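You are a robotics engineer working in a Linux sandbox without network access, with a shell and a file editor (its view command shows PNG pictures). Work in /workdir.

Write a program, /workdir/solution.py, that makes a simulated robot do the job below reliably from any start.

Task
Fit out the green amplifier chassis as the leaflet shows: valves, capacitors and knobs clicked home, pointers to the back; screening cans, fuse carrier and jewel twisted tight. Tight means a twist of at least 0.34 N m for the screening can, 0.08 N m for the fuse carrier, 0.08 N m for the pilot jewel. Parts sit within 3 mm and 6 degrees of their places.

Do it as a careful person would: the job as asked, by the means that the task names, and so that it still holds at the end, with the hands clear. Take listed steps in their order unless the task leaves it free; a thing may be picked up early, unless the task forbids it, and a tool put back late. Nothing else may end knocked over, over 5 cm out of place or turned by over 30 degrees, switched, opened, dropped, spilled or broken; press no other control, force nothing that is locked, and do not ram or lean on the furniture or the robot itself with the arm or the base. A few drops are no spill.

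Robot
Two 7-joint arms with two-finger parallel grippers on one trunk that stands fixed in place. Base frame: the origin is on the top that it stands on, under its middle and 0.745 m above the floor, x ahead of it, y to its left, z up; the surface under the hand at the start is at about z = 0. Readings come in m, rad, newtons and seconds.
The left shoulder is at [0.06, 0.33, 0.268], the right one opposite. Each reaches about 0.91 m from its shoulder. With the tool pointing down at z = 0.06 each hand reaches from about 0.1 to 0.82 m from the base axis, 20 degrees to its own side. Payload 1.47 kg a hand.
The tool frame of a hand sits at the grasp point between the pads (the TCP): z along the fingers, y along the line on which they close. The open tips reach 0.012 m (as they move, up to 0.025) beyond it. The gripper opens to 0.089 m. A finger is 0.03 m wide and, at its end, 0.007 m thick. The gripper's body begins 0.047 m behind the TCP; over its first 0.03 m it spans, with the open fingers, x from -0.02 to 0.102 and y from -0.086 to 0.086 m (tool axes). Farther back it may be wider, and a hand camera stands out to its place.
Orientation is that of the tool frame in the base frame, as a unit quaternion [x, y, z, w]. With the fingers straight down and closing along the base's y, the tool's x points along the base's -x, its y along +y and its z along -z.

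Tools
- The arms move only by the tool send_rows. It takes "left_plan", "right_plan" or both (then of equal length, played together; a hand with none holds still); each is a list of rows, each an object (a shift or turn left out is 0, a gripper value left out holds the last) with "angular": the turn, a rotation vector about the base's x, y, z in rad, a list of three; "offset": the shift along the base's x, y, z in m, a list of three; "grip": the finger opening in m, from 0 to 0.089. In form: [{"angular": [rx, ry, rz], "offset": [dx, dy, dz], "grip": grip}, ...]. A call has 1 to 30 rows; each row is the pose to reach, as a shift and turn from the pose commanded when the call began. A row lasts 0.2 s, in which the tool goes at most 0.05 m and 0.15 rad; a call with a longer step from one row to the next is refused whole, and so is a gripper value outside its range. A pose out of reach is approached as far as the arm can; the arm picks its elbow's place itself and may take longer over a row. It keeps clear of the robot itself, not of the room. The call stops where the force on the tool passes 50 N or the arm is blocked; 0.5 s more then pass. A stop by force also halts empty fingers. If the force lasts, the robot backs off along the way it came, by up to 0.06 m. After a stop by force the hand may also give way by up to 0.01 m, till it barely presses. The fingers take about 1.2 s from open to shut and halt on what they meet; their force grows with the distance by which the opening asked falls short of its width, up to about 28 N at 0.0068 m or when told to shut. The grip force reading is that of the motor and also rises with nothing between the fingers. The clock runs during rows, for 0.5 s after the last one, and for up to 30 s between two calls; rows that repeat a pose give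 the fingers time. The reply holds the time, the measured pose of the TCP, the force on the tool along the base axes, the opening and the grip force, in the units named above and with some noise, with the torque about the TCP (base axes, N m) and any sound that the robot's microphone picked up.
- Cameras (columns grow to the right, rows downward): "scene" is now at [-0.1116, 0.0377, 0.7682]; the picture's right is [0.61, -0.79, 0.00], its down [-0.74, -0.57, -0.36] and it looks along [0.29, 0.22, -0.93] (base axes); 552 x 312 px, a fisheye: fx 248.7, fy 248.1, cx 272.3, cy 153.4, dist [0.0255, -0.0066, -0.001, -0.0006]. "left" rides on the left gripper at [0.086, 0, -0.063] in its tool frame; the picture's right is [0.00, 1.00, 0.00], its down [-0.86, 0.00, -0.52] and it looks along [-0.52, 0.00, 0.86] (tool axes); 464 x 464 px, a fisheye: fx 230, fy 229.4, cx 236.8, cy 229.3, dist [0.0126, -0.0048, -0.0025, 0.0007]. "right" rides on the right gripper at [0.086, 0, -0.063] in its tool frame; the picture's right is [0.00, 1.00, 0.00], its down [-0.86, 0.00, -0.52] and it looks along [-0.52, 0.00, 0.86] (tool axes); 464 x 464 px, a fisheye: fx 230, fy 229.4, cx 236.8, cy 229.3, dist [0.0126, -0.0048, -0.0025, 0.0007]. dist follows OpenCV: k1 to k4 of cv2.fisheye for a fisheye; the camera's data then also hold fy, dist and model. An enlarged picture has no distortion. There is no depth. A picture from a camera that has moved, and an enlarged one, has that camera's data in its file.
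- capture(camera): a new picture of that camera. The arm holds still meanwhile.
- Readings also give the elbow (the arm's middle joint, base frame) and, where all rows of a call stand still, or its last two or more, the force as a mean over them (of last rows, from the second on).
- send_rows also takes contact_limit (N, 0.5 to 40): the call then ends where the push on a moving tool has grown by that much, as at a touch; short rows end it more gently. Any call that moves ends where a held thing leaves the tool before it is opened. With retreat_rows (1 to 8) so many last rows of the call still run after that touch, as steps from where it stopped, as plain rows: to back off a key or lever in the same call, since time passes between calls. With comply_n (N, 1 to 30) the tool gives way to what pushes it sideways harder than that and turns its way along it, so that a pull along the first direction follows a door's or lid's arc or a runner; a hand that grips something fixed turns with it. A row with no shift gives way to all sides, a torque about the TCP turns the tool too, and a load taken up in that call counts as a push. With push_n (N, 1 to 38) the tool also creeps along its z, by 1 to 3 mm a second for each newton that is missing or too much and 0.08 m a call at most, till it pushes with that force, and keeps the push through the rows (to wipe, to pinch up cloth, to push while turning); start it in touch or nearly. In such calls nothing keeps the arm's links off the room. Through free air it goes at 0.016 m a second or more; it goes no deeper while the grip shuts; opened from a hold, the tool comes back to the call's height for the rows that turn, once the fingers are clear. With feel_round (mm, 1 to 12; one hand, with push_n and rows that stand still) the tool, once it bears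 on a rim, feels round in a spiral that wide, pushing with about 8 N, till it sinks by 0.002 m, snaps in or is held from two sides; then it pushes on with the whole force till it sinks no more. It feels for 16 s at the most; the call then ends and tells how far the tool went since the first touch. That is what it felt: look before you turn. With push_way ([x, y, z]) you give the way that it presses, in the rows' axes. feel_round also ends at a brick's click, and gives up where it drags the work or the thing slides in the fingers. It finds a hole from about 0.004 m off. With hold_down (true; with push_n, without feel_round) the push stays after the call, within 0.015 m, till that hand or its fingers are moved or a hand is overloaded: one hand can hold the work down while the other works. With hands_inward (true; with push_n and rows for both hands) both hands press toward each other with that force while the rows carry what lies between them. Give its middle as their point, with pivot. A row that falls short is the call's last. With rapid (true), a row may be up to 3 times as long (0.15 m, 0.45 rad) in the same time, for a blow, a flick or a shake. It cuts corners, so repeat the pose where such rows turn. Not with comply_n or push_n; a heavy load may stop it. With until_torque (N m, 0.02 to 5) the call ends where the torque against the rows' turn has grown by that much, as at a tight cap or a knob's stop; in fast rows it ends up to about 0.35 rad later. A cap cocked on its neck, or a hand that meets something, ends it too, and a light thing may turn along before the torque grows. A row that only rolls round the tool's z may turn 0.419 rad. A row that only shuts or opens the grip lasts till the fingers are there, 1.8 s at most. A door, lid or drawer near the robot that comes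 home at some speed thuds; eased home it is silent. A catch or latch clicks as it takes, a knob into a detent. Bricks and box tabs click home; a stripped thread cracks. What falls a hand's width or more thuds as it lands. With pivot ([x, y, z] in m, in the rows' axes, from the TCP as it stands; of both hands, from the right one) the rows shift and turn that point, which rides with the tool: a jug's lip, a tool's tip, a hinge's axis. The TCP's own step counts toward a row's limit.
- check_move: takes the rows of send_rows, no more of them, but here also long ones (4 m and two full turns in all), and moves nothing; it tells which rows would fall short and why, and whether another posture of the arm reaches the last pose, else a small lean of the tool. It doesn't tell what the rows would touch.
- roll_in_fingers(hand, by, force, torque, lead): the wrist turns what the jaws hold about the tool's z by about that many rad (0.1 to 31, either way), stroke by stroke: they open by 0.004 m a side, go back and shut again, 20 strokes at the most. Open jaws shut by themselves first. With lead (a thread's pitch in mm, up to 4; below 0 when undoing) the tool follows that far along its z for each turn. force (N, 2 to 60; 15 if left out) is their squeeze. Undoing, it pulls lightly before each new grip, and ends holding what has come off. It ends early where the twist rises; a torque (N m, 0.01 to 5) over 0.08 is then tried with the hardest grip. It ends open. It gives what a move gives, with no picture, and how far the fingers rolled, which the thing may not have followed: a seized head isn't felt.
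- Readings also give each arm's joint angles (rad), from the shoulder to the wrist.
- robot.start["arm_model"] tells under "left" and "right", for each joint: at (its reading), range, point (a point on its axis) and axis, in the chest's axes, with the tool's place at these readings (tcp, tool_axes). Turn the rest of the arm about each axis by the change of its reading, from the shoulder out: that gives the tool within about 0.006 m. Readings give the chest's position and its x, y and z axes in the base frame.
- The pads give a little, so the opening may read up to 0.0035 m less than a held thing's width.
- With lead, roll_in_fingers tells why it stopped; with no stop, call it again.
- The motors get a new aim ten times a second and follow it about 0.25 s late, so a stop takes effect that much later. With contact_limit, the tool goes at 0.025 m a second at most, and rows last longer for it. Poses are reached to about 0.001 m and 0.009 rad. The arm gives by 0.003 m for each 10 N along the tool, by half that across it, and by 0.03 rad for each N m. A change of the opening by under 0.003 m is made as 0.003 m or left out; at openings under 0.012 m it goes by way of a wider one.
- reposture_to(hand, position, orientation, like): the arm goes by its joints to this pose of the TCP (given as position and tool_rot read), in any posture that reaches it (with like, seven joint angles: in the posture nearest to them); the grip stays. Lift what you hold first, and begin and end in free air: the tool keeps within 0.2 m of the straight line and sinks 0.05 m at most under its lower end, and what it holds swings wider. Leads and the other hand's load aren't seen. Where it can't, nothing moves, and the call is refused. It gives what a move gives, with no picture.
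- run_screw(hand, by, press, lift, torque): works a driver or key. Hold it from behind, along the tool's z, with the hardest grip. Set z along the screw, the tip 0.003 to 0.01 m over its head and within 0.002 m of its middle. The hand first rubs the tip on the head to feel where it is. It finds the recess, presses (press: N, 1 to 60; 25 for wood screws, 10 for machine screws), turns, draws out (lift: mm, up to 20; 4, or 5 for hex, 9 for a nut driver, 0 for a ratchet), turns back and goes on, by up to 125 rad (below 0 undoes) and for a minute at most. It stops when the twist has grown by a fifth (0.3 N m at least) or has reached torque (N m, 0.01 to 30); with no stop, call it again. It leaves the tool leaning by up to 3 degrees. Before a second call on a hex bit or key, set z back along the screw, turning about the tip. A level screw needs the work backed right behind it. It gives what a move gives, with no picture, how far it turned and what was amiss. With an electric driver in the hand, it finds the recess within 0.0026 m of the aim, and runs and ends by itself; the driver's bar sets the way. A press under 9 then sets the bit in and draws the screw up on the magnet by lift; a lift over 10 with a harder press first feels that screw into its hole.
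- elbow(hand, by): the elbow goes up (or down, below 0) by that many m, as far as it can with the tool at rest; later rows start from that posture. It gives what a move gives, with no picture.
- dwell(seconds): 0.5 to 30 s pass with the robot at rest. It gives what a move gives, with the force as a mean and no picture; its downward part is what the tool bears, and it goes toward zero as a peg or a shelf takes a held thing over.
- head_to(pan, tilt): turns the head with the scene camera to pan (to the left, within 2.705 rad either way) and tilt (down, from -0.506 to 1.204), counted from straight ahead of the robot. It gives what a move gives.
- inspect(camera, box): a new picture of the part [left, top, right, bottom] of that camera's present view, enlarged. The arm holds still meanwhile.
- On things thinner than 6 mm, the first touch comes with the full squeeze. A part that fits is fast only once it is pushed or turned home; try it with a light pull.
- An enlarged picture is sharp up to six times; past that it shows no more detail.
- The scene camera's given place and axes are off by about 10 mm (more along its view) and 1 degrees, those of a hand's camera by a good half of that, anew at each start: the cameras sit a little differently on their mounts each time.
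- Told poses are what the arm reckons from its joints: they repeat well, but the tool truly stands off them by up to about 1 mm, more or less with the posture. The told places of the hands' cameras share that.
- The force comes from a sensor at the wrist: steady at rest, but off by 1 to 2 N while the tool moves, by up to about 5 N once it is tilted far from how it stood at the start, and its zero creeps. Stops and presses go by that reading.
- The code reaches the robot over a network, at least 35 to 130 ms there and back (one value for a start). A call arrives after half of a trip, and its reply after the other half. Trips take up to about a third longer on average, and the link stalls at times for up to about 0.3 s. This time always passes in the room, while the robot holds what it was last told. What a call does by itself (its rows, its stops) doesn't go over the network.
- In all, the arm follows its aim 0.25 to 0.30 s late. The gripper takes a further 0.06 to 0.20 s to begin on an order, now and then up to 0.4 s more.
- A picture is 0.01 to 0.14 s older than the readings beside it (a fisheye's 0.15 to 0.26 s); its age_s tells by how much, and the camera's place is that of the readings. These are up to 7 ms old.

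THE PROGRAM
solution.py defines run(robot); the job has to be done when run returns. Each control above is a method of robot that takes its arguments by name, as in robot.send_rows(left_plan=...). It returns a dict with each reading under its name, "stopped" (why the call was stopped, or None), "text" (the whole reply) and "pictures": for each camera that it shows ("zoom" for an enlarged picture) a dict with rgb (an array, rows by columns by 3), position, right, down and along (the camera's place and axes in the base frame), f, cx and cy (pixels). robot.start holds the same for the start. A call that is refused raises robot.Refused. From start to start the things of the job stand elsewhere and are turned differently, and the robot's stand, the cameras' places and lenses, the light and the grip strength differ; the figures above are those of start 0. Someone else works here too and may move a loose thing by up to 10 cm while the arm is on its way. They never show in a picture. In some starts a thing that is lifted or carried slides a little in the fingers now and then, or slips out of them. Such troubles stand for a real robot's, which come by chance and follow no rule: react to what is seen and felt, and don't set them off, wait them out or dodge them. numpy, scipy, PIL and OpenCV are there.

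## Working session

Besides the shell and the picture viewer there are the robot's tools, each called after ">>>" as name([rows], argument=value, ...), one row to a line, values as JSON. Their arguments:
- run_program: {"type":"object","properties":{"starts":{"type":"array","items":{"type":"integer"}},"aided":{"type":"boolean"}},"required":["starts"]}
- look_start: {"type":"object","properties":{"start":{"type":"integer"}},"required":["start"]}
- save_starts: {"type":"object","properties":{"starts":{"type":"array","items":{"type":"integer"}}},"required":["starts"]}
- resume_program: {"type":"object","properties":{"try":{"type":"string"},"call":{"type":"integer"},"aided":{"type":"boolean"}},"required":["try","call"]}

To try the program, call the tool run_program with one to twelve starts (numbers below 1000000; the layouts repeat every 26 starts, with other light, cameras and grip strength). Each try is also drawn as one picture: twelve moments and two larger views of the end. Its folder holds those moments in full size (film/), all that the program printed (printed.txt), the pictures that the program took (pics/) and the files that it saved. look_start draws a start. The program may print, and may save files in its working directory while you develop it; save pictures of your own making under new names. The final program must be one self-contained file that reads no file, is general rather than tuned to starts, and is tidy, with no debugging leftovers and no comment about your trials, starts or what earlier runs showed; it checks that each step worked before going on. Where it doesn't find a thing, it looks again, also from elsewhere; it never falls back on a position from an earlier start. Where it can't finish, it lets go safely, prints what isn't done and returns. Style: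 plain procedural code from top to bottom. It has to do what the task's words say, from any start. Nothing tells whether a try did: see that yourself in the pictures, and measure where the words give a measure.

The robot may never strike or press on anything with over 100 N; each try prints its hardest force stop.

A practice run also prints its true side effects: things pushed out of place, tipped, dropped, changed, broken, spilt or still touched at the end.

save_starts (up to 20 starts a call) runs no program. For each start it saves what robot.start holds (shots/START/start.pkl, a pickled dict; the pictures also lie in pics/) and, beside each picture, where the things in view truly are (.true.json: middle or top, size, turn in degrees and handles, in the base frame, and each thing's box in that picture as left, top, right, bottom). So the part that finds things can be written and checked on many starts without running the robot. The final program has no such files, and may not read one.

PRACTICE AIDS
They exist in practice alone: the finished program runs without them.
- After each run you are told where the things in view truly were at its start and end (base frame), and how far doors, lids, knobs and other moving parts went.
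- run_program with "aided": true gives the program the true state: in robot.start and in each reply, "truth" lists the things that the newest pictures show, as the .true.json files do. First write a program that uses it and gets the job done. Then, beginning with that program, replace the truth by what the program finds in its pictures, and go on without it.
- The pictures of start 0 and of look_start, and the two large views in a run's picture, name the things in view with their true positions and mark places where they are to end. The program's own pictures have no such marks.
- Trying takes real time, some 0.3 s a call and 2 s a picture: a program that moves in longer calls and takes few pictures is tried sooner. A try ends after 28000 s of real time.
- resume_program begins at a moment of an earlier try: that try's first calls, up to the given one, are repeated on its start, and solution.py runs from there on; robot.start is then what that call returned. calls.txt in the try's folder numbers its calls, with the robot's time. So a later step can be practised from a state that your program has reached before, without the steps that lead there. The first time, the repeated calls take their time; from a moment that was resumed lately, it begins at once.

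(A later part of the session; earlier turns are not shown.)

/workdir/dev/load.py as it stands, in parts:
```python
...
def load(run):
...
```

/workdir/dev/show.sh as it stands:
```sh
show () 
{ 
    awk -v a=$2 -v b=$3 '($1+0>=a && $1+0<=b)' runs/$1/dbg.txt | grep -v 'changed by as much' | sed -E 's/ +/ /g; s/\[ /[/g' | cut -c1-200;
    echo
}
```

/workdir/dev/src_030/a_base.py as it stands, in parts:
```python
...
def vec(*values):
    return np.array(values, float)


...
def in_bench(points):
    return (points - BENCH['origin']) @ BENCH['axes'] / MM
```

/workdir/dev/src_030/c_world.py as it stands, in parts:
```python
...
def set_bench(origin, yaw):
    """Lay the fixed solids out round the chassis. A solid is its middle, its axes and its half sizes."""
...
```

```bash
cd /workdir; cat dev/src/g_parts.py dev/src/h_vision.py; cat dev/ims.py
```

```text
# ---------------------------------------------------------------- the parts

def turned(*profile):
    """The corners of a body of revolution, from (radius, height) pairs in mm."""
    ring = about_z(np.arange(24) * np.pi / 12)[:, :, 0]
    return np.vstack([radius * ring + height * UP for radius, height in profile]) * MM


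def prism(low, high, *half_outline):
    return np.array([(x, side * y, z) for x, y in half_outline for side in (1, -1) for z in (low, high)]) * MM


# A part's own frame has its origin in the middle of its underside, z up, and x along a knob's pointer.
# Its shape is a stack of convex pieces, each of one material.
SHAPES = {
    'knob': [('cream', turned((11.4, 0), (11.4, 5.5))),
             ('cream', prism(5.5, 21, (-12, 6.4), (5.3, 6.4), (16.7, 0.8))),
             ('line', prism(21, 21.1, (0, 0.8), (15.5, 0.8)))],
    'jewel': [('mirror', turned((11.3, 0), (11.3, 14))), ('metal', turned((11.3, 14), (11.3, 14.1))),
              ('red', turned((9.2, 14.1), (8, 18), (5, 21.3), (1, 22.7)))],
    'fuse': [('metal', turned((3, 0), (3, 10.7))), ('black', turned((3.7, 10.7), (3.7, 18))),
             ('black', turned((11.5, 18), (11.5, 30.3), (10, 31.3)))],
    'capacitor': [('blue', turned((16, 0), (17.3, 1.4), (17.3, 68.6), (16, 70))),
                  ('disc', turned((13.5, 70), (13.5, 70.1)))],
    'small valve': [('pins', turned((6.5, 0), (6.5, 6))),
                    ('glass', turned((9, 6), (10.4, 8), (10.4, 47), (9, 51.5), (6, 54.6), (2, 56)))],
    'can': [('mirror', turned((14.6, 0), (14.6, 0.1))), ('metal', turned((14.6, 0.1), (14.6, 69.4))),
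            ('mirror', turned((14.6, 69.4), (14.6, 69.5)))],
    'footed valve': [('pins', turned((3.8, 0), (9.8, 2), (9.8, 13.3))),
                     ('foot', turned((15.6, 13.3), (16.3, 14.1), (16.3, 39.3))),
                     ('glass', turned((15.1, 39.3), (15.1, 76.7), (13.6, 81.6), (9.4, 85.5), (3.3, 87.7)))],
}
HULLS = {                                   # mm: radius and heights of the cylinders that hold a part
    'knob': [(11.5, 0, 5.5), (6, 5.5, 21)], 'jewel': [(11.4, 0, 15), (8, 15, 23)], 'fuse': [(3.7, 0, 18), (11.7, 18, 31.3)],
    'capacitor': [(17.5, 0, 70)], 'small valve': [(6.5, 0, 6), (10.5, 6, 56)], 'can': [(14.8, 0, 69.5)],
    'footed valve': [(10, 0, 12.5), (16.2, 12.5, 90)],
}
RACK_HOLES = {'small valve': [(-223.5, y, 21) for y in (-75, -5, 65)],      # bench mm of the underside
              'footed valve': [(-291.5, y, 15) for y in (-75, -5, 65)]}


def height_of(kind):
    return HULLS[kind][-1][2] * MM


def middle_of(part):
    return part['at'] + part['axes'][:, 2] * height_of(part['kind']) / 2


def placed(kind, middle, axes):
    return {'kind': kind, 'at': middle - axes[:, 2] * height_of(kind) / 2, 'axes': axes}


def corners_of(part):
    return part['at'] + np.vstack([corners for _, corners in SHAPES[part['kind']]]) @ part['axes'].T


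def part_solids(part):
    at, axes = part['at'], part['axes']
    solids = [(at + axes[:, 2] * (low + high) / 2 * MM, axes, vec(radius, (high - low) / 2) * MM)
              for radius, low, high in HULLS[part['kind']]]
    if part['kind'] == 'knob':
        solids.append((at + axes @ vec(2.4, 0, 13.3) * MM, axes, vec(14.4, 6.4, 7.7) * MM))
    return solids


def part_balls(part):
    """The part as a set of small balls on its outside."""
    balls = []
    for radius, low, high in HULLS[part['kind']]:
        heights = np.linspace(low + 2, high - 2, int((high - low) / 14) + 2)
        balls += [turned(*[(radius - 2, z) for z in heights])[::3]]
    if part['kind'] == 'knob':
        balls += [prism(8, 19, (-10, 4.4), (14.7, 0))]
    centres = part['at'] + np.vstack(balls) @ part['axes'].T
    return np.c_[centres, np.full(len(centres), 0.002)]


def floor_under(point):
    """The height of the table, the board, the rack or the chassis under this point."""
    x, y, _ = in_bench(point)
    tops = [z1 for x0, x1, y0, y1, _, z1 in (BOXES[name] for name in ('board', 'rack', 'chassis'))
            if x0 < x < x1 and y0 < y < y1]
    return max(tops, default=0) * MM


def rest_turns(kind, count):
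    """The ways in which a loose part can lie or stand, in so many headings."""
    yaws = about_z(np.arange(count) * 2 * np.pi / count)
    if kind == 'knob':
        return np.array([yaw @ turn([lean, 0, 0]) for lean in (0, 1.8, -1.8, np.pi) for yaw in yaws[::2]])
    lying = {'fuse': (np.pi / 2, 1.15), 'jewel': (np.pi / 2, 2.29)}.get(kind, (np.pi / 2,))
    standing = {'footed valve': (), 'small valve': (0,)}.get(kind, (0, np.pi))
    return np.array([yaw @ about_y(lean) for lean in lying for yaw in yaws] + [about_y(lean) for lean in standing])


# ---------------------------------------------------------------- seeing the parts

# The looks of a pixel are its brightness, its red and its blue against its green, and its contrast
# with its neighbours, all as logarithms after balancing the picture. Each entry is mean and spread.
GROUNDS = {
    'table': ((4.80, -0.03, -0.04, -3.8), (0.20, 0.020, 0.025, 0.45)),
    'board': ((4.86, 0.19, -0.24, -3.8), (0.20, 0.022, 0.045, 0.50)),
    'rack': ((5.03, 0.23, -0.46, -3.6), (0.22, 0.040, 0.085, 0.55)),
    'label': ((5.05, 0.07, -0.22, -3.2), (0.25, 0.035, 0.050, 1.00)),
    'block': ((5.05, 0.23, -0.40, -3.6), (0.22, 0.040, 0.085, 0.55)),
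    'chassis': ((4.30, -0.20, -0.18, -3.5), (0.25, 0.070, 0.070, 0.60)),
}
MATERIALS = {
    'cream': ((5.02, 0.07, -0.19, -2.5), (0.30, 0.040, 0.055, 0.9)),
    'line': ((4.30, 0.07, -0.12, -0.7), (0.40, 0.040, 0.050, 0.5)),
    'black': ((3.62, 0.05, -0.04, -2.2), (0.33, 0.045, 0.045, 1.0)),
    'metal': ((5.02, 0.02, -0.06, -2.6), (0.27, 0.035, 0.040, 0.8)),
    'shaded': ((3.75, 0.24, -0.40, -2.2), (0.33, 0.055, 0.090, 0.9)),
    'disc': ((5.00, 0.10, -0.11, -2.8), (0.30, 0.080, 0.085, 1.0)),
    'glass': ((4.72, 0.09, -0.15, -1.9), (0.28, 0.085, 0.115, 0.6)),
    'pins': ((4.50, 0.05, -0.12, -1.2), (0.60, 0.060, 0.075, 0.6)),
    'red': ((4.23, 1.25, -0.11, -1.9), (0.25, 0.250, 0.080, 1.0)),
    'brown': ((4.20, 0.64, -0.43, -3.0), (0.25, 0.120, 0.120, 0.9)),
    'blue': ((4.35, -0.33, 0.42, -3.2), (0.22, 0.110, 0.100, 0.8)),
}
ANYTHING = ((4.6, 0.05, -0.1, -2.6), (0.7, 0.22, 0.22, 1.2))


def pierce(eye, rays, solid):
    """How far each ray runs until it enters the solid; infinite where it misses it."""
    middle, axes, half = solid
    start, along = (eye - middle) @ axes, rays @ axes + 1e-12
    ends = (-half[[0, -2, -1]] - start) / along, (half[[0, -2, -1]] - start) / along
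    near, far = np.minimum(*ends).max(-1), np.maximum(*ends).min(-1)
    if len(half) == 2:
        a, b = (along[..., :2] ** 2).sum(-1), along[..., :2] @ start[:2]
        root = np.sqrt((b * b - a * (start[:2] @ start[:2] - half[0] ** 2)).clip(0))
        near, far = np.maximum(near, (-b - root) / a), np.minimum(far, (root - b) / a)
    return np.where((near < far) & (near > 0), near, np.inf)


def rays_of(view, pixels):
    flat = (pixels - vec(view['cx'], view['cy'])) / view['f']
    return unit(np.concatenate([flat, np.ones(flat.shape[:-1] + (1,))], -1) @ view['axes'].T)


def gripper_solids(hand):
    """The fingers and the palm, as far as the hand's own camera sees them."""
    (position, axes), half = pose_of(hand), gap_of(hand) / 2
    tip = fingertip(2 * half)
    boxes = [((0, 0, -0.085), (0.03, 0.09, 0.04))]
    for s in (1, -1):
        boxes += [((0, s * (half + 0.008), tip - 0.025), (0.0155, 0.008, 0.0255)),
                  ((0, s * (half + 0.03), -0.04), (0.018, 0.028, 0.03))]
    return [(position + axes @ middle, axes, vec(*size)) for middle, size in boxes]


def fit_of(looks, model, doubt):
    """The logarithm of how well the looks suit a model, with room for outliers and for overexposure."""
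    mean, spread = np.float32(model)
    spread, ones = spread + doubt, np.ones(4, np.float32)
    return -5 * np.log1p(((looks - mean) / spread) ** 2 @ ones / 6) - np.log(spread) @ ones


def blur(image, sigma):
    return cv2.GaussianBlur(np.float32(image), (0, 0), sigma)


def grounds_in(view, gripper):
    """A coarse map of the view: the distance to the fixed thing in each pixel, and which ground it is."""
    rays = rays_of(view, np.dstack(np.meshgrid(*[(np.arange(100) + 0.5) * len(view['rgb']) / 100 - 0.5] * 2)))
    depth, ground = -view['eye'][2] / rays[..., 2].clip(None, -0.01), np.zeros((100, 100), int)
    others = [solid for part in PARTS if part.get('fitted') for solid in part_solids(part)]
    for name, solid in [*BENCH['solids'].items(), *enumerate(others + gripper)]:
        run = pierce(view['eye'], rays, solid)
        ground[run < depth] = list(GROUNDS).index(name) if name in GROUNDS else -1
        depth = np.minimum(depth, run)
    x, y, _ = in_bench(view['eye'] + depth[..., None] * rays).transpose(2, 0, 1)
    return depth, np.where((y > -370) & (np.abs(x) < 700), ground, -1)


def balance(looks, ground, step):
    """The smooth offset by which light and camera shift the looks of the known grounds."""
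    off = (cv2.resize(looks, (100, 100), interpolation=cv2.INTER_AREA) - np.float32(list(GROUNDS.values()))[ground, 0])
    weight = (ground >= 0) / (1 + np.exp(3 * off[..., 3]))
    if weight.sum() < 20:
        return 0
    local = whole = np.median(off[weight > 0.5 * weight.max()], 0)
    for _ in range(3):
        trust = weight / (1 + (((off - local) / (0.3, 0.03, 0.04, 0.6)) ** 2).sum(-1)) ** 2
        sigma = 0.018 / step / len(looks) * 100
        local = (blur(off * trust[..., None], sigma) + 0.004 * whole) / (blur(trust, sigma)[..., None] + 0.004)
    return cv2.resize(np.float32(local * (1, 1, 1, 0)), looks.shape[:2])


def study(picture, point, half, step):
    """The picture redrawn to face the point at step metres a pixel, with each material's evidence."""
    count, reach = int(half / step), np.linalg.norm(point - picture['eye'])
    view = dict(eye=picture['eye'], axes=frame(point - picture['eye'], picture['axes'][:, 0]), f=reach / step,
                cx=count, cy=count, step=step)
    source = project(picture, grid(point, view['axes'], count * step, step))
    view['rgb'], size = sample(picture['rgb'], source), (2 * count + 1,) * 2
    inside = ((source > 3) & (source < len(picture['rgb']) - 4)).all(-1)
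    depth, ground = grounds_in(view, picture['gripper'])
    ground[cv2.resize(np.float32(inside), (100, 100), interpolation=cv2.INTER_AREA) < 0.99] = -1
    logs = np.log(blur(view['rgb'], 0.8) + 8)
    down, right = np.gradient(blur(logs, 0.0003 / step) * np.float32(MM / step), axis=(0, 1))
    slope = np.sqrt((right ** 2 + down ** 2).mean(-1))
    looks = np.dstack([logs.mean(-1), logs[..., 0] - logs[..., 1], logs[..., 2] - logs[..., 1],
                       np.log(blur(slope, 0.0007 / step) + 0.01)])
    looks -= balance(looks, ground, step)
    blown = np.float32(view['rgb'].max(-1, keepdims=True) >= 250)
    ground = cv2.resize(ground, size, interpolation=cv2.INTER_NEAREST)
    plain = fit_of(looks, ANYTHING, 0) - 2.5 * (ground >= 0)
    for k, model in enumerate(GROUNDS.values()):
        near = cv2.dilate(np.uint8(ground == k), np.ones((int(0.008 / step),) * 2)) > 0
        plain[near] = np.maximum(plain[near], fit_of(looks[near], model, blown[near] * np.float32([0, 0.04, 0.02, 0])))
    most = np.where(ground < 0, 0.5, 3) * inside
    doubt = blown * np.float32([0.15, 0.07, 0.08, 0.5])
    evidence = {name: np.float32((fit_of(looks, model, doubt) - plain).clip(-3 * inside, most))
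                for name, model in MATERIALS.items()}
    evidence['foot'] = np.max([evidence[name] for name in ('black', 'shaded', 'brown')], 0)
    evidence['mirror'], evidence[None] = 0.5 * evidence['metal'].clip(0), np.zeros(size, np.float32)
    noise = np.percentile(slope[inside], 25).clip(0.008, 0.04) if inside.any() else 0.04
    edges = np.dstack([(right ** 2 - down ** 2).mean(-1), 2 * (right * down).mean(-1)])
    edges *= (inside / (slope ** 2 + (4 * noise) ** 2))[..., None]
    return dict(view, logs=logs, looks=looks, evidence=evidence, noise=noise, edges=edges, ground=ground,
                depth=cv2.resize(depth, size, interpolation=cv2.INTER_NEAREST) * inside)


def paint(view, part, size, scale=1.0, shift=0.0):
    """An image with the number of the part's piece seen in each pixel, or -1; and the pieces' pixels."""
    pieces = [corners for _, corners in SHAPES[part['kind']]]
    level = (view['eye'] - part['at']) @ part['axes'][:, 2]
    pixels = [np.float32(project(view, part['at'] + corners @ part['axes'].T) * scale + shift) for corners in pieces]
    image = np.full((size, size), -1, np.int8)
    for k in np.argsort([-abs(np.clip(level, c[:, 2].min(), c[:, 2].max()) - level) for c in pieces]):
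        cv2.fillConvexPoly(image, np.int32(np.round(cv2.convexHull(pixels[k]) * 16)), int(k), shift=4)
    return image, pixels


def on_floor(view, kind, ray, axes, floor=None):
    """The part, turned like this, where the ray through its middle lets it rest."""
    height = -corners_of(placed(kind, np.zeros(3), axes))[:, 2].min()
    if floor is None:
        floor = floor_under(view['eye'] + ray * (height + 0.006 - view['eye'][2]) / ray[2])
    return placed(kind, view['eye'] + ray * (height + floor - view['eye'][2]) / ray[2], axes)


def search(view, kind, point, reach, step, turns, most):
    """The likeliest poses, at most so many, of a part that rests within reach of the point."""
    scale, margin = view['step'] / step, int(0.62 * height_of(kind) / step) + int(0.008 / step)
    source = project(view, point) + grid(np.zeros(2), np.eye(2), margin + int(reach / step), 1) / scale
    colours = [view['evidence'][material] for material, _ in SHAPES[kind]]
    colours = np.dstack(colours + [np.max(colours, 0).clip(0)])
    colours, edges = [sample(cv2.blur(image, (round(1 / scale),) * 2), source) for image in (colours, view['edges'])]
    maps = []
    for axes in turns:
        part = on_floor(view, kind, unit(point - view['eye']), axes)
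        pieces = paint(view, part, 2 * margin + 1, scale, margin - project(view, point) * scale)[0]
        down, right = np.gradient(blur(pieces >= 0, 0.8))
        rim = np.dstack([right ** 2 - down ** 2, 2 * right * down]) / (np.hypot(right, down)[..., None] + 1e-3)
        inner = np.float32(pieces[..., None] == np.arange(colours.shape[-1]))
        inner[..., -1] = -1.0 * (blur(pieces >= 0, 0.003 / step) > 0.08) * (pieces < 0)
        maps.append(cv2.matchTemplate(colours, inner, cv2.TM_CCORR) * (step / MM) ** 2
                    + cv2.matchTemplate(edges, rim, cv2.TM_CCORR) * 20 * step / MM)
    maps, found = np.array(maps), []
    while len(found) < most and maps.max() > 0:
        k, v, u = np.unravel_index(maps.argmax(), maps.shape)
        found.append(dict(on_floor(view, kind, rays_of(view, source[v + margin, u + margin]), turns[k]),
                          score=maps.max()))
        sides = [0, 2] if kind == 'knob' else [2]
        alike = ((turns * turns[k]).sum(1)[:, sides] > 0.6).all(1) & (np.abs(turns[:, 2, 2] - turns[k, 2, 2]) < 0.1)
        near = int(0.45 * height_of(kind) / step) + 2
        maps[alike | (reach > 0.05), max(v - near, 0):v + near + 1, max(u - near, 0):u + near + 1] = 0
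    return found


def leanings(view, part):
    """The pose itself, and the ways in which a long part may lean on the board's edge near there."""
    axis, middle, poses = part['axes'][:, 2], middle_of(part), [part]
    low, high = (floor_under(middle + side * 0.6 * height_of(part['kind']) * axis) for side in (-1, 1))
    if abs(axis[2]) < 0.5 and abs(high - low) > 0.005:
        poses += [on_floor(view, part['kind'], unit(middle - view['eye']),
                           turn(np.cross(axis, UP) * lean * np.sign(high - low)) @ part['axes'], min(low, high))
                  for lean in (0.19, 0.32)]
    return poses


def outline(view, part):
    """Points on the part's visible edges, the edges' normals, and the evidence for an edge along these."""
    image, pixels = paint(view, part, len(view['rgb']))
    materials = [material for material, _ in SHAPES[part['kind']]] + [None]
    points, normals, pieces = [], [], []
    for k, (_, corners) in enumerate(SHAPES[part['kind']]):
        loop = cv2.convexHull(pixels[k], returnPoints=False)[:, 0]
        loop = np.r_[loop, loop[0]]
        sides = np.diff(pixels[k][loop], axis=0)
        length = np.r_[0, np.linalg.norm(sides, axis=1).cumsum()]
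        at = np.arange(0.5, length[-1], 0.0012 / view['step'])
        points.append(np.transpose([np.interp(at, length, values) for values in corners[loop].T]))
        normals.append(unit(sides[np.searchsorted(length, at) - 1, ::-1] * (1, -1)))
        pieces += [k] * len(at)
    points, normals = part['at'] + np.vstack(points) @ part['axes'].T, np.vstack(normals)
    on = project(view, points)
    probes = np.int32(np.round([on - 1.6 * normals, on + 1.6 * normals, on])).clip(0, len(image) - 1)
    inner, outer = image[probes[:2, :, 1], probes[:2, :, 0]]
    run = np.linalg.norm(points - view['eye'], axis=1)
    keep = (inner == pieces) & (outer != inner) & (run < view['depth'][probes[2, :, 1], probes[2, :, 0]] + 0.004)
    points, normals, on, inner, outer = points[keep], normals[keep], on[keep], inner[keep], outer[keep]
    if len(points) < 10:
        return None
    lines = on[:, None] + normals[:, None] * ALONG[:, None] * MM / view['step']
    across = normals[:, None, ::-1] * (1, -1) * 0.0004 / view['step']
    logs = sum(sample(view['logs'], lines + k * across) for k in (-2, -1, 0, 1, 2)) / 5
    contrast = np.sqrt((np.gradient(logs, ALONG, axis=1) ** 2).mean(-1)) / view['noise']
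    edge = 0.7 * contrast ** 2 / (contrast ** 2 + 3 ** 2) + 0.15 * np.log1p(contrast / 5)
    evidence = np.array([sample(view['evidence'][material], lines) for material in materials])
    lead = (evidence[inner, np.arange(len(inner))] - evidence[outer, np.arange(len(inner))]).clip(-3, 3)
    region = 0.25 * (lead.cumsum(1) - lead / 2)
    return points, normals, edge, 4 * edge + 0.6 * (region - region.max(1, keepdims=True)).clip(-5)


ALONG = np.arange(-20, 21) * 0.25           # mm across an edge


def refine(views, part, slack, windows=(2.5, 1.2, 0.6, 0.35), axes=np.eye(3)):
    """Move the part until its edges lie on those in the views. slack says how far its shift and its turn
    (along and about these axes) may stray from the pose given."""
    both = np.kron(np.eye(2), axes)
    firm, total = both @ np.diag(1 / np.square(slack)) @ both.T, np.zeros(6)
    for window in windows:
        slopes, scores, middle = [], [], middle_of(part)
        for view in views:
            seen = outline(view, part)
            if seen is not None:
                points, normals, _, score = seen
                moved = project(view, points[:, None] + 1e-4 * np.eye(3)) - project(view, points)[:, None]
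                slope = (moved * normals[:, None]).sum(-1) / 1e-4 * view['step'] / MM
                slopes.append(np.c_[slope, np.cross(points - middle, slope)])
                scores.append(score)
        if not slopes:
            break
        slope, chance, change = np.vstack(slopes), np.exp(np.vstack(scores)), np.zeros(6)
        for _ in range(8):
            weight = chance * np.exp(-0.5 * ((ALONG - (slope @ change)[:, None]) / window) ** 2)
            mass = weight.sum(1) + 1e-9
            trust = mass / (mass + 8 * window / 0.25) / (3 * (0.3 + window) ** 2)
            offset = weight @ ALONG / mass
            change = np.linalg.solve(slope.T * trust @ slope + firm, slope.T @ (trust * offset) - firm @ total)
        total += change
        part = dict(part, **placed(part['kind'], middle + change[:3], turn(change[3:]) @ part['axes']))
    return part


def rate(views, part):
    """How well the part in this pose suits the views: its evidence in all, and per area and per edge."""
    area = colour = length = sharp = 1e-6
    for view in views:
        image, seen = paint(view, part, len(view['rgb']))[0], outline(view, part)
        if seen is not None:
            image[view['depth'] < np.linalg.norm(middle_of(part) - view['eye']) - 0.03] = -1
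            for k, (material, _) in enumerate(SHAPES[part['kind']]):
                colour += view['evidence'][material][image == k].sum() * (view['step'] / MM) ** 2
            area += (image >= 0).sum() * (view['step'] / MM) ** 2
            length += len(seen[2])
            sharp += seen[2][:, np.abs(ALONG) < 0.3].max(1).clip(0, 1).sum()
    return dict(part, score=colour + 25 * (sharp - 0.45 * length), colour=colour / area, sharp=sharp / length)


def ring_in(view, middle, axis, radius):
    """How plainly a circle of this radius shows on a face near this middle, from 0 to 1."""
    step = 0.0003
    face = blur(sample(view['logs'], project(view, grid(middle, frame(axis), 0.018, step))), 1)
    down, right = np.gradient(face * np.float32(MM / step), axis=(0, 1))
    edges = np.dstack([(right ** 2 - down ** 2).mean(-1), 2 * (right * down).mean(-1)])
    edges /= (right ** 2 + down ** 2).mean(-1, keepdims=True) + np.float32(1.5 * view['noise']) ** 2
    x, y = grid(np.zeros(2), np.eye(2), 0.014, step).transpose(2, 0, 1) + 1e-9
    band = (1 - np.abs(np.hypot(x, y) - radius) / 0.0006).clip(0)
    pattern = np.dstack([x * x - y * y, 2 * x * y]) * (band / band.sum() / (x * x + y * y))[..., None]
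    return cv2.matchTemplate(edges, np.float32(pattern), cv2.TM_CCORR).max()


import sys,pickle,cv2,numpy as np
ims=[]
for a in sys.argv[1:]:
    run,rng=a.split(':'); I=pickle.load(open(f'/workdir/runs/{run}/ims.pkl','rb'))
    for r in rng.split(','):
        lo,hi=(r.split('-')*2)[:2]; ims+=[cv2.resize(cv2.imdecode(j,1),(400,400),interpolation=cv2.INTER_AREA) for n,t,j in I if int(lo)<=n<=int(hi)]
c=4; M=np.zeros((-(-len(ims)//c)*400,c*400,3),np.uint8)
for k,i in enumerate(ims): M[k//c*400:k//c*400+400,k%c*400:k%c*400+400]=i
cv2.imwrite('/workdir/dev/v.png',M); print(len(ims))
```

```bash
cd /workdir; cat dev/src/z_dev.py; cat dev/src/c_world.py; sed -n 618,660p runs/030_start29/calls.txt | cut -c1-160
```

```text
import pickle, time, traceback
np.set_printoptions(precision=2, suppress=True, linewidth=170)
LOG=[]; DEV={'n':0,'out':open('dbg.txt','w'),'ims':[],'cpu':time.process_time()}
KIND={'pointer knob':'knob','pilot jewel':'jewel','fuse carrier':'fuse','tall can capacitor':'capacitor','small glass valve':'small valve','screening can':'can','black-footed valve':'footed valve','brown-footed valve':'footed valve'}
def dbg(*a):
    print('%4d %6.1f'%(DEV['n'],NOW.get('clock',0)),*a,file=DEV['out'],flush=True)
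_call=call
def call(name, **a):
    q0={h:joints_of(h) for h in HANDS}; DEV['n']+=1
    try: r=_call(name,**a)
    except Exception as e:
        DEV['refused']=DEV.get('refused',0)+1; DEV['n']-=1
        if name!='reposture_to': dbg('REFUSED',name,str(e)[:200])
        raise
    if name=='reposture_to':
        h=a['hand']; err=np.abs(joints_of(h)-a['like']).max()
        if err>0.5 or r['stopped']: dbg('  SWING %s dq %.2f err %.2f'%(h,np.abs(q0[h]-a['like']).max(),err),(1000*(pose_of(h)[0]-a['position'])).round(1),r['stopped'] or '')
    elif r.get('stopped'): dbg('  STOP',name,r['stopped'][:160])
    if heard(r) and 'push_n' not in a: dbg('  HEARD',name,heard(r))
    return r
def dbg_keep(view,tag,**k):
    if view is None: return None
    v={a:b for a,b in view.items() if a!='rgb'}; v.update(k); v['tag']=tag; v['png']=cv2.imencode('.png',view['rgb'])[1]; v['truth']=NOW.get('truth'); v['clock']=NOW['clock']; v['n']=DEV['n']
    for h in HANDS: v[h]=(pose_of(h),joints_of(h),gap_of(h))
    v['bench']=(BENCH['origin'],BENCH['yaw']); v['solids']=dict(BENCH['solids']); v['parts']=[dict(p) for p in PARTS]; v['held']=dict(HELD.get('left',{}))
    v['mounts']={h:{a:b for a,b in m.items() if a!='rgb'} for h,m in MOUNTS.items()}; LOG.append(v); return view
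def dbg_pictures(pictures,wides):
    for p,c in pictures: dbg_keep(p,'tile',point=c)
    for w in wides: dbg_keep(w,'wide')
    dbg('survey',len(pictures),'tiles; leaflet','leaflet foot' in BENCH['solids'])
def dbg_err(p,axes=None):
    T=[t for t in NOW.get('truth') or [] if KIND.get(t['name'])==p['kind']]
    m=middle_of(p)+(p['axes'][:,0]*0.0023 if p['kind']=='knob' else 0)
    if not T: return ''
    t=min(T,key=lambda t:np.linalg.norm(m-t['centre'])); e=(m-t['centre'])/MM
    return 'err %s tilt %.0f/%d'%((e if axes is None else e@axes).round(1),np.degrees(np.arccos(np.clip(p['axes'][2,2],-1,1))),t['tilt'])
def dbg_fit(tag,fit,views,shift=None,was=None,axes=None):
    s='  %s %s %s sc %.0f col %.2f sh %.2f %s'%(tag,fit['kind'],in_bench(middle_of(fit)).round(),fit['score'],fit['colour'],fit['sharp'],dbg_err(fit,axes))+(' vote %.1f'%fit['vote'] if tag[0]=='e' and 'vote' in fit else '')
    if shift is not None: s+=' shift %s'%(shift/MM).round(1)
    if was is not None: s+=' | moved %s rot %s was sh %.2f %s'%(((middle_of(fit)-middle_of(was))@axes/MM).round(1),np.degrees(turn_between(was['axes'],fit['axes'])@axes).round(1),was['sharp'],dbg_err(was,axes))
    dbg(s); w=views[-1]; im=w['rgb'].copy()
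    for p,c in ((was,(0,255,255)),(fit,(255,255,0))):
        o=p and outline(w,p)
        if o:
            for u in project(w,o[0]): cv2.circle(im,tuple(np.int32(u*16).tolist()),10,c,-1,cv2.LINE_AA,4)
    cv2.putText(im,'%d %s'%(DEV['n'],tag),(3,18),0,0.6,(255,255,0),1,cv2.LINE_AA); DEV['ims'].append((DEV['n'],tag,cv2.imencode('.jpg',im[:,:,::-1])[1]))
def dbg_stock():
    dbg('STOCK',{k:sum(p['kind']==k for p in PARTS) for k in PLACES},'unsure',[p['kind'] for p in PARTS if not p['sure']],'cpu %.0f'%(time.process_time()-DEV['cpu']))
def dbg_step(kind,place):
    dbg('STEP',kind,place[:2],'ref',DEV.get('refused',0),'cpu %.0f'%(time.process_time()-DEV['cpu']))
    DEV.setdefault('states',{})[DEV['n']]=pickle.dumps((dict(BENCH),PARTS,MOUNTS,kind,place))
_run=run
def run(robot):
    try: _run(robot)
    except Exception:
        dbg(traceback.format_exc()); print(traceback.format_exc()[-400:])
    finally:
        pickle.dump(LOG,open('log.pkl','wb')); pickle.dump(DEV['ims'],open('ims.pkl','wb')); pickle.dump(DEV.get('states'),open('states.pkl','wb'))

def dbg_yaw(hand,part):
    if not NOW.get('truth'): return ''
    call('capture',camera=hand); T=[t for t in NOW.get('truth') or [] if t['name']=='screening can']
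    return min(T,key=lambda t:np.linalg.norm(middle_of(part)-t['centre']))['yaw'] if T else ''
# ---------------------------------------------------------------- the room

BOARD_TOP = 12
BOXES = {                                   # bench mm: x, y and z from and to
    'board': (-401, 400, -160, 120, 0, BOARD_TOP),
    'label': (-381, -271, -158, -137, 0, BOARD_TOP + 0.1),
    'chassis': (-160, 160, -85, 85, 0, 62),
    'transformer': (-151, -80, 28, 83, 0, 124),
    'choke': (76, 138, 32, 79, 0, 112),
    'rack': (-322, -200, -105, 92, 0, 27),
    'block': (324, 365, -95, -53, 0, 32),
    'cloth': (-700, -446, -380, -64, 0, 60),
    'back wall': (-900, 1300, 378, 600, 0, 1500),
    'side wall': (-900, -715, -600, 600, 0, 1500),
    'cabinet': (790, 1300, -100, 600, 0, 300),
}
PLACES = {                                  # bench mm: x, y, and the radius and top of the fitting there
    'knob': [(x, -62, 5, 77) for x in (128, 80, 32, -16)],
    'jewel': [(-73, -62, 10, 82)],
    'fuse': [(-129, -62, 9.5, 82)],
    'capacitor': [(-36, 52, 21.5, 80), (19, 52, 21.5, 80)],
    'small valve': [(x, -8, 11.5, 77) for x in (39, 85, 131)],
    'can': [(x, -8, 11.5, 77) for x in (39, 85, 131)],
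    'footed valve': [(x, -8, 16.5, 77) for x in (-16, -71, -126)],
}
BROWN_SOCKET = PLACES['footed valve'][2]


def box(x0, x1, y0, y1, z0, z1):
    middle = on_bench((x0 + x1) / 2, (y0 + y1) / 2, (z0 + z1) / 2)
    return middle, BENCH['axes'], vec(x1 - x0, y1 - y0, z1 - z0) * MM / 2


def rod(start, end, radius):
    return (start + end) / 2, frame(end - start), vec(radius, np.linalg.norm(end - start) / 2)


def leaflet(x, y, yaw, doubt):
    """The leaning leaflet, shifted and turned from its usual stand, and widened by the doubt in that."""
    axes = about_z(BENCH['yaw'] + yaw) @ turn([-0.51, 0, 0])
    return on_bench(x, 183 + y, 0) + axes @ vec(0, 0, 150) * MM, axes, vec(210 + doubt, 2, 165) * MM


def set_bench(origin, yaw):
    """Lay the fixed solids out round the chassis. A solid is its middle, its axes and its half sizes."""
    BENCH.update(origin=origin, yaw=yaw, axes=about_z(yaw))
    solids = {name: box(*limits) for name, limits in BOXES.items()}
    for x, y, radius, top in {place for places in PLACES.values() for place in places}:
        solids[x, y] = rod(on_bench(x, y, 60), on_bench(x, y, top), radius * MM)
    solids['leaflet'] = leaflet(0, -30, 0, 100)
    solids['poster'] = box(-260, 260, 325, 400, 0, 370)
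    solids['pole foot'] = rod(vec(0, 0, 0), vec(0, 0, 0.04), 0.053)
    solids['pole neck'] = rod(vec(0, 0, 0), vec(0, 0, 0.12), 0.042)
    solids['bracket'] = (vec(-0.022, 0.003, 0.115), np.eye(3), vec(0.116, 0.037, 0.022))
    solids['pole'] = rod(vec(0.01, 0.005, 0.1), vec(-0.03, 0.005, 0.7), 0.035)
    solids['head'] = rod(vec(-0.06, 0, 0.66), vec(-0.06, 0, 0.9), 0.12)
    for hand, top in SHOULDER.items():
        solids[hand, 'foot'] = rod(top * (1, 1, 0), top * (1, 1, 0.06), 0.064)
        solids[hand, 'column'] = rod(top * (1, 1, 0), top, 0.056)
        solids[hand, 'shoulder'] = rod(top - 0.075 * UP, top + 0.07 * UP, 0.103)
    BENCH['solids'] = solids


def distance(points, solid):
    middle, axes, half = solid
    x, y, z = np.abs(axes.T @ (points - middle).T)
    x, y = (x - half[0], y - half[1]) if len(half) == 3 else (np.hypot(x, y) - half[0], -1.0)
    z = z - half[-1]
    outside = np.sqrt(np.maximum(x, 0) ** 2 + np.maximum(y, 0) ** 2 + np.maximum(z, 0) ** 2)
    return outside + np.minimum(np.maximum(np.maximum(x, y), z), 0)


def clearance(centres, radii, solids, far=0.04):
    """The room between sets of balls (..., n, 3) and the table or the solids, up to far."""
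    flat = centres.reshape(-1, 3)
    radius = np.broadcast_to(radii, centres.shape[:-1]).ravel()
    room = np.minimum(flat[:, 2] - radius, far)
    low, high = (np.ascontiguousarray(flat.T) + side * (radius + far) for side in (-1, 1))
    middles, axes, halves = (np.array(values) for values in zip(*[(m, a, (h[0], h[-2], h[-1])) for m, a, h in solids]))
    extents = (np.abs(axes) * halves[:, None]).sum(-1)
    starts, ends = middles - extents, middles + extents
    for k in np.flatnonzero(((low.min(1) < ends) & (high.max(1) > starts)).all(1)):
        near = np.flatnonzero(((low < ends[k, :, None]) & (high > starts[k, :, None])).all(0))
        if len(near):
            room[near] = np.minimum(room[near], distance(flat[near], solids[k]) - radius[near])
    return room.reshape(centres.shape[:-1]).min(-1)


def room_for(positions, axes, balls, solids):
    """The clearance of balls in the tool frame, for tool poses."""
    return clearance(positions[..., None, :] + balls[:, :3] @ np.swapaxes(axes, -1, -2), balls[:, 3], solids, 0.015)


def obstacles(hand, but=()):
    """All that this hand must keep clear of, the other arm included."""
    other = HANDS[hand == 'left']
    position, axes, elbow, wrist, _ = forward(other, joints_of(other))
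    solids = [solid for name, solid in BENCH['solids'].items() if not any(name is b or name == b for b in but)]
    solids += [rod(position + 0.03 * axes[:, 2], position - 0.3 * axes[:, 2], 0.11),
               rod(wrist, elbow, 0.11), rod(elbow, SHOULDER[other], 0.085)]
    return solids + [solid for part in PARTS if not any(part is b for b in but) for solid in part_solids(part)]


def all_balls(hand, joints, balls):
    """The balls at the tool and then those of the arm, for postures (n, 7): centres and radii."""
    position, axes = forward(hand, joints)[:2]
    on_arm, radii = arm_balls(hand, joints)
    at_tool = position[:, None] + balls[:, :3] @ axes.transpose(0, 2, 1)
    return np.concatenate([at_tool, on_arm], 1), np.r_[balls[:, 3], radii]


def arm_room(hand, joints, balls, solids):
    """The clearance of the arm and of the balls at its tool, from the solids and from the upper arm."""
    centres, radii = all_balls(hand, joints, balls)
    outer, upper = centres[:, :-6] - SHOULDER[hand], centres[:, -2:-1] - SHOULDER[hand]
    share = ((outer * upper).sum(-1) / (upper ** 2).sum(-1)).clip(0, 1)
    own = np.linalg.norm(outer - share[..., None] * upper, axis=-1) - radii[:-6] - 0.065
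    return np.minimum(clearance(centres, radii, solids), own.min(-1))


618 1022.3 s send_rows
619 1022.3 s capture
620 1023.7 s send_rows
621 1023.7 s capture
622 1024.9 s send_rows
623 1026.3 s send_rows
624 1027.7 s send_rows
625 1033.1 s reposture_to
626 1034.0 s reposture_to
627 1035.0 s dwell
628 1035.1 s inspect
629 1037.4 s reposture_to
630 1038.5 s dwell
631 1038.5 s inspect
632 1041.4 s reposture_to
633 1042.4 s dwell
634 1042.5 s inspect
635 1045.7 s reposture_to
636 1046.8 s dwell
637 1046.8 s inspect
638 1046.8 s inspect
639 1046.9 s inspect
640 1046.9 s inspect
641 1047.0 s capture
642 1050.3 s reposture_to
643 1051.3 s dwell
644 1051.4 s inspect
645 1057.1 s reposture_to
646 1058.1 s dwell
647 1058.2 s inspect
648 1060.2 s reposture_to
649 1063.7 s reposture_to
650 1064.7 s dwell
651 1064.8 s inspect
652 1067.6 s reposture_to
653 1070.4 s reposture_to
654 1071.4 s dwell
655 1071.5 s inspect
656 1071.5 s inspect
657 1071.6 s inspect
658 1071.6 s inspect
659 1071.7 s inspect
660 1071.7 s capture
```

View /workdir/runs/030_start29/film.png

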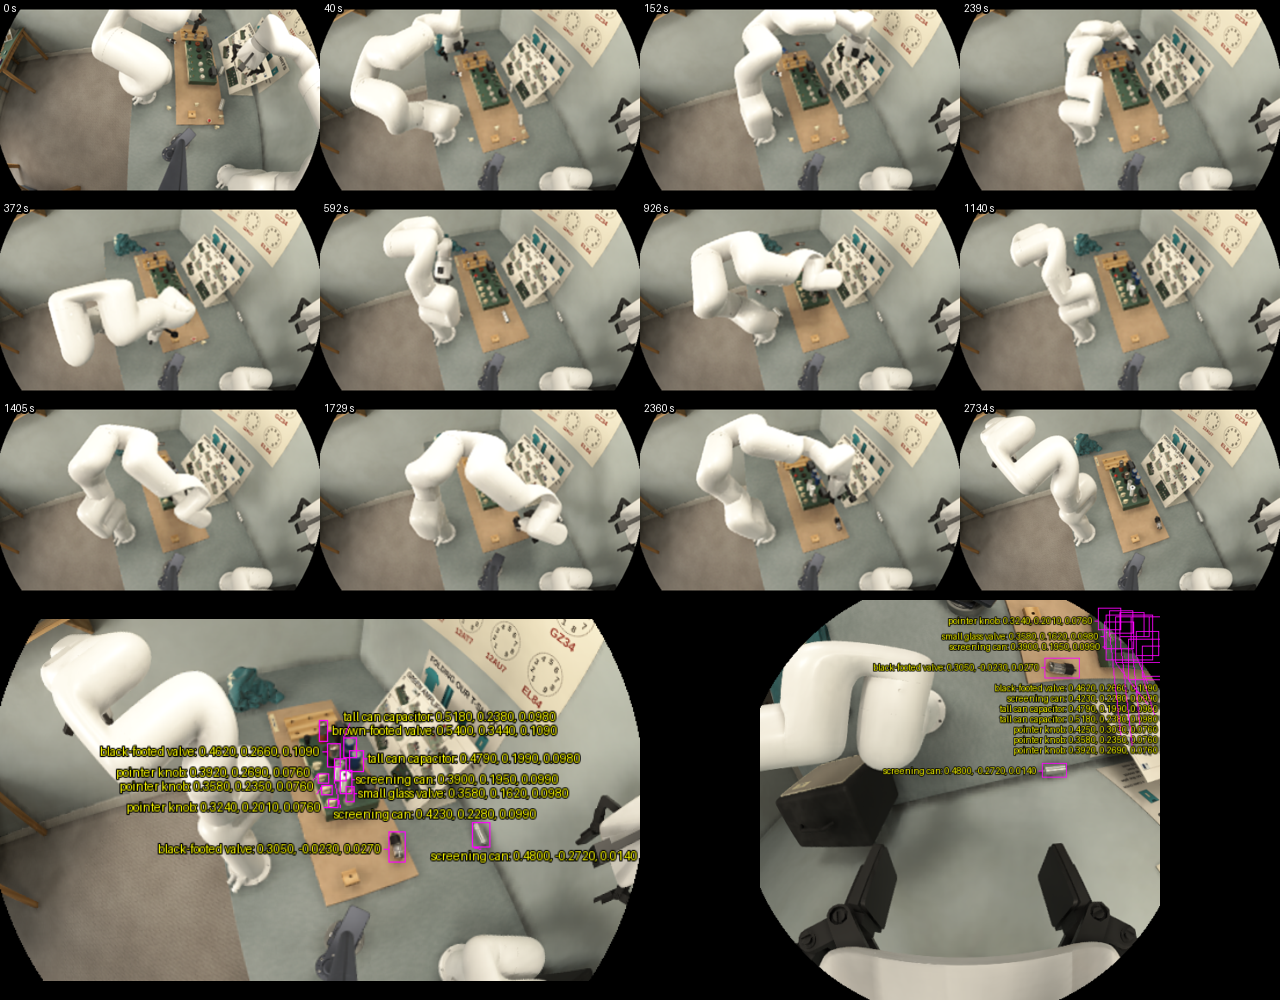

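```bash
cd /workdir; cat > dev/t42.py <<'E'
exec(open('/workdir/dev/load.py').read())
run=sys.argv[1]; name=sys.argv[2]
L=load(run); last=None
for v in L:
    set_bench(*v['bench'])
    T=[tuple(in_bench(vec(*t['centre'])).round().astype(int).tolist())+(t['tilt'],t['yaw']) for t in v['truth'] or [] if name in t['name']]
    if T!=last: print(v['n'],round(v['clock']),v['tag'],in_bench(v['left'][0][0]).round(),T)
    last=T
E
python3 dev/t42.py 030_start29 screening | cut -c1-200 | head -90
```

```text
101 62 tile [ 353. -214.  292.] [(46, 152, 15, 90, -76.0), (286, 108, 27, 90, -69.0), (120, -230, 15, 90, -21.0)]
243 296 close [324.  14. 133.] [(239, 30, 27, 90, -45.0), (351, 386, 14, 90, -51.0), (120, -230, 15, 90, -21.0)]
562 927 close [ 57.  -8. 198.] [(40, -8, 179, 0, -154.0), (351, 386, 14, 90, -51.0), (120, -230, 15, 90, -21.0)]
590 971 close [  78. -248.   97.] [(38, -8, 99, 0, 116.0), (351, 386, 14, 90, -51.0), (120, -230, 15, 90, -21.0)]
598 985 close [103.  -7. 198.] [(38, -8, 99, 0, 116.0), (351, 386, 14, 90, -51.0), (85, -8, 179, 0, -26.0)]
628 1035 close [329.  90. 109.] [(38, -8, 99, 0, 116.0), (351, 386, 14, 90, -51.0), (85, -8, 99, 0, -116.0)]
```

```bash
cd /workdir; ls runs/030_start29/film runs/030_start29/pics | head -40; . dev/show.sh; show 030_start29 100 250 | cut -c1-150 | grep -v 'examine [123]'; sed -n 224,246p runs/030_start29/calls.txt
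```

```text
runs/030_start29/film:
00_0s.png
01_40s.png
02_152s.png
03_239s.png
04_372s.png
05_592s.png
06_926s.png
07_1140s.png
08_1405s.png
09_1729s.png
10_2360s.png
11_2734s.png

runs/030_start29/pics:
000_left.json
000_left.png
000_right.json
000_right.png
000_scene.json
000_scene.png
002_scene.json
002_scene.png
007_left.json
007_left.png
008_zoom.json
008_zoom.png
009_zoom.json
009_zoom.png
012_zoom.json
012_zoom.png
013_zoom.json
013_zoom.png
017_zoom.json
017_zoom.png
021_zoom.json
021_zoom.png
022_zoom.json
022_zoom.png
025_zoom.json
 101 62.4 survey 45 tiles; leaflet True
 105 98.4 examine 0 knob [304. -200. 13.] sc 3134 col 2.73 sh 1.00 err [-0. 0.1 2.2] tilt 1/0
 111 107.4 examine 0 knob [284. -45. 23.] sc 3197 col 3.00 sh 0.99 err [-0. 0. -0.5] tilt 0/0
 117 115.6 examine 0 can [287. 110. 27.] sc 5824 col 2.02 sh 0.78 err [0.2 -1.7 -0.5] tilt 90/90 vote 0.0
 123 125.5 examine 0 jewel [380. 22. 29.] sc 2732 col 2.73 sh 1.00 err [-0.7 0.1 4.8] tilt 0/0
 129 133.9 examine 0 knob [413. 72. 11.] sc 3159 col 2.88 sh 1.00 err [-0.8 -0.7 -0.5] tilt 0/0
 135 143.4 examine 0 can [46. 153. 15.] sc 7040 col 2.54 sh 0.83 err [0.5 -1.4 -0.4] tilt 90/90 vote 0.0
 146 159.5 examine 0 small valve [-223. 65. 49.] sc 1555 col 2.08 sh 0.93 err [0.1 -0.5 -0.1] tilt 0/0
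 152 167.2 examine 0 knob [-269. 21. 38.] sc -2637 col -3.00 sh 0.18 err [434.2 343.9 14.5] tilt 102/0
 156 171.6 not there: knob [-271. 23. 38.]
 159 175.0 examine 0 small valve [-223. -5. 49.] sc 1355 col 1.43 sh 0.94 err [0.5 -0.7 -0.1] tilt 0/0
 165 182.9 examine 0 small valve [-223. -75. 49.] sc 1972 col 2.80 sh 0.96 err [0.1 -0.2 -0.1] tilt 0/0
 171 191.5 examine 0 footed valve [-189. -181. 26.] sc 10097 col 2.52 sh 0.95 err [0.3 0.7 2.6] tilt 100/102
 177 200.9 examine 0 fuse [-12. -301. 12.] sc 2822 col 2.99 sh 0.99 err [0.2 0.5 -0.5] tilt 90/90
 183 209.2 examine 0 can [119. -231. 20.] sc 7512 col 2.68 sh 0.81 err [-0.2 1.3 5.1] tilt 90/90 vote 0.0
 189 216.3 examine 0 knob [355. 96. 23.] sc 3183 col 3.00 sh 0.99 err [-1. -0.4 -0.5] tilt 0/0
 196 230.2 examine 0 capacitor [-246. 266. 17.] sc 7146 col 2.40 sh 0.93 err [0.2 -1.1 -0.7] tilt 90/90 vote 0.0
 209 249.2 examine 0 footed valve [-291. -5. 60.] sc 2981 col 1.74 sh 0.95 err [0.9 -0.7 -0.1] tilt 0/0
 215 258.1 examine 0 capacitor [-423. -54. 24.] sc 9273 col 2.71 sh 0.96 err [0.5 -0.8 -1.3] tilt 78/77 vote 0.0
 222 267.5 examine 0 footed valve [-493. 96. 19.] sc 8539 col 2.22 sh 0.95 err [0.2 -2.5 2.8] tilt 90/91
 225 271.5 STOCK {'knob': 4, 'jewel': 1, 'fuse': 1, 'capacitor': 2, 'small valve': 3, 'can': 3, 'footed valve': 3} unsure ['capacitor'] cpu 122
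 225 271.5 rest plan can [47. 153. 15.] cost 2.6 -> [240. 30. 27.] [-0.7 -0.7 0. ]
 230 278.5 before can [46. 153. 15.] sc 7327 col 2.62 sh 0.86 err [0.4 -1.2 -0.4] tilt 90/90 shift [0.3 0.3 0. ]
 232 283.5 gripped 28.8 of 29.2 [0.3, 0.3, 0.5] off [0.2 -0.26 -0.47]
 238 291.6 put down [0.68 -0. -0.32] [0.0, 0.6, 0.7]
 243 296.3 examine 0 can [239. 31. 27.] sc 5913 col 2.09 sh 0.76 err [0.5 -1.1 -0.5] tilt 90/90 vote 0.0
 246 300.6 STEP knob (128, -62) ref 0 cpu 124
 246 300.6 fit plan [355. 96. 23.] cost 0.1 lean 0
 250 307.3 before knob [355. 96. 23.] sc 3281 col 2.94 sh 0.94 err [-1.1 -0.3 -0.5] tilt 0/0 shift [-0.1 0.1 0. ]

224 271.5 s dwell
225 271.5 s inspect
226 274.2 s send_rows
227 275.1 s reposture_to
228 277.4 s reposture_to
229 278.5 s dwell
230 278.5 s inspect
231 282.1 s send_rows
232 283.5 s send_rows
233 284.5 s send_rows
234 285.8 s send_rows
235 287.8 s reposture_to
236 288.9 s reposture_to
237 289.8 s send_rows
238 291.6 s send_rows
239 292.8 s send_rows
240 293.8 s send_rows
241 295.3 s reposture_to
242 296.3 s dwell
243 296.4 s inspect
244 299.6 s reposture_to
245 300.6 s dwell
246 300.6 s inspect
```

```bash
cd /workdir; python3 dev/t42.py 030_start29 jewel | cut -c1-200 | head -8; python3 dev/t42.py 030_start29 knob | cut -c1-200 | head -5; python3 dev/t42.py 030_start29 black | cut -c1-200 | head -8; python3 dev/ims.py 030_start29:117-120,230,243-246,628,724-733
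```

```text
101 62 tile [ 353. -214.  292.] [(380, 22, 24, 0, -152.0)]
322 419 close [-16. -56. 135.] [(345, 74, 24, 0, -133.0)]
366 482 close [-74. -61. 123.] [(-74, -62, 108, 2, -58.0)]
384 592 close [ -45. -284.  100.] [(-74, -62, 78, 0, -55.0)]
476 787 close [ 31.  58. 146.] []
490 809 close [-223.   -4.  134.] [(-74, -62, 78, 0, -55.0)]
590 971 close [  78. -248.   97.] []
101 62 tile [ 353. -214.  292.] [(411, 70, 11, 0, 30.0), (354, 99, 23, 0, -135.0), (284, -43, 23, 0, -127.0), (303, -202, 11, 0, 14.0)]
257 318 close [128. -61. 127.] [(411, 70, 11, 0, 30.0), (127, -59, 106, 0, -135.0), (284, -43, 23, 0, -127.0), (303, -202, 11, 0, 14.0)]
270 338 close [283. -45. 114.] [(411, 70, 11, 0, 30.0), (127, -59, 76, 0, -135.0), (284, -43, 23, 0, -127.0), (303, -202, 11, 0, 14.0)]
278 350 close [ 80. -62. 127.] [(411, 70, 11, 0, 30.0), (127, -59, 76, 0, -135.0), (79, -59, 106, 0, -135.0), (303, -202, 11, 0, 14.0)]
291 372 close [ 310. -190.  101.] [(411, 70, 11, 0, 30.0), (127, -59, 76, 0, -135.0), (80, -60, 76, 0, -135.0), (303, -202, 11, 0, 14.0)]
101 62 tile [ 353. -214.  292.] [(-291, -6, 60, 0, -135.0), (-189, -180, 23, 102, 97.0)]
243 296 close [324.  14. 133.] [(-291, -6, 60, 0, -135.0), (-62, -307, 16, 91, -3.0)]
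404 625 close [-119.  -80.  123.] [(-291, -6, 60, 0, -135.0), (-61, -308, 15, 91, 5.0)]
476 787 close [ 31.  58. 146.] [(-291, -6, 60, 0, -135.0), (-58, -311, 15, 91, 4.0)]
753 1163 close [ -85. -185.  156.] [(-291, -6, 60, 0, -135.0), (-102, -272, 45, 0, -11.0)]
783 1211 close [401.  97. 138.] [(-291, -6, 60, 0, -135.0), (315, 70, 27, 91, -46.0)]
804 1243 close [148.  -3. 181.] [(-291, -6, 60, 0, -135.0), (131, -8, 182, 179, -39.0)]
808 1248 close [149.  -2. 171.] [(-291, -6, 60, 0, -135.0), (133, -7, 171, 180, -38.0)]
10
```

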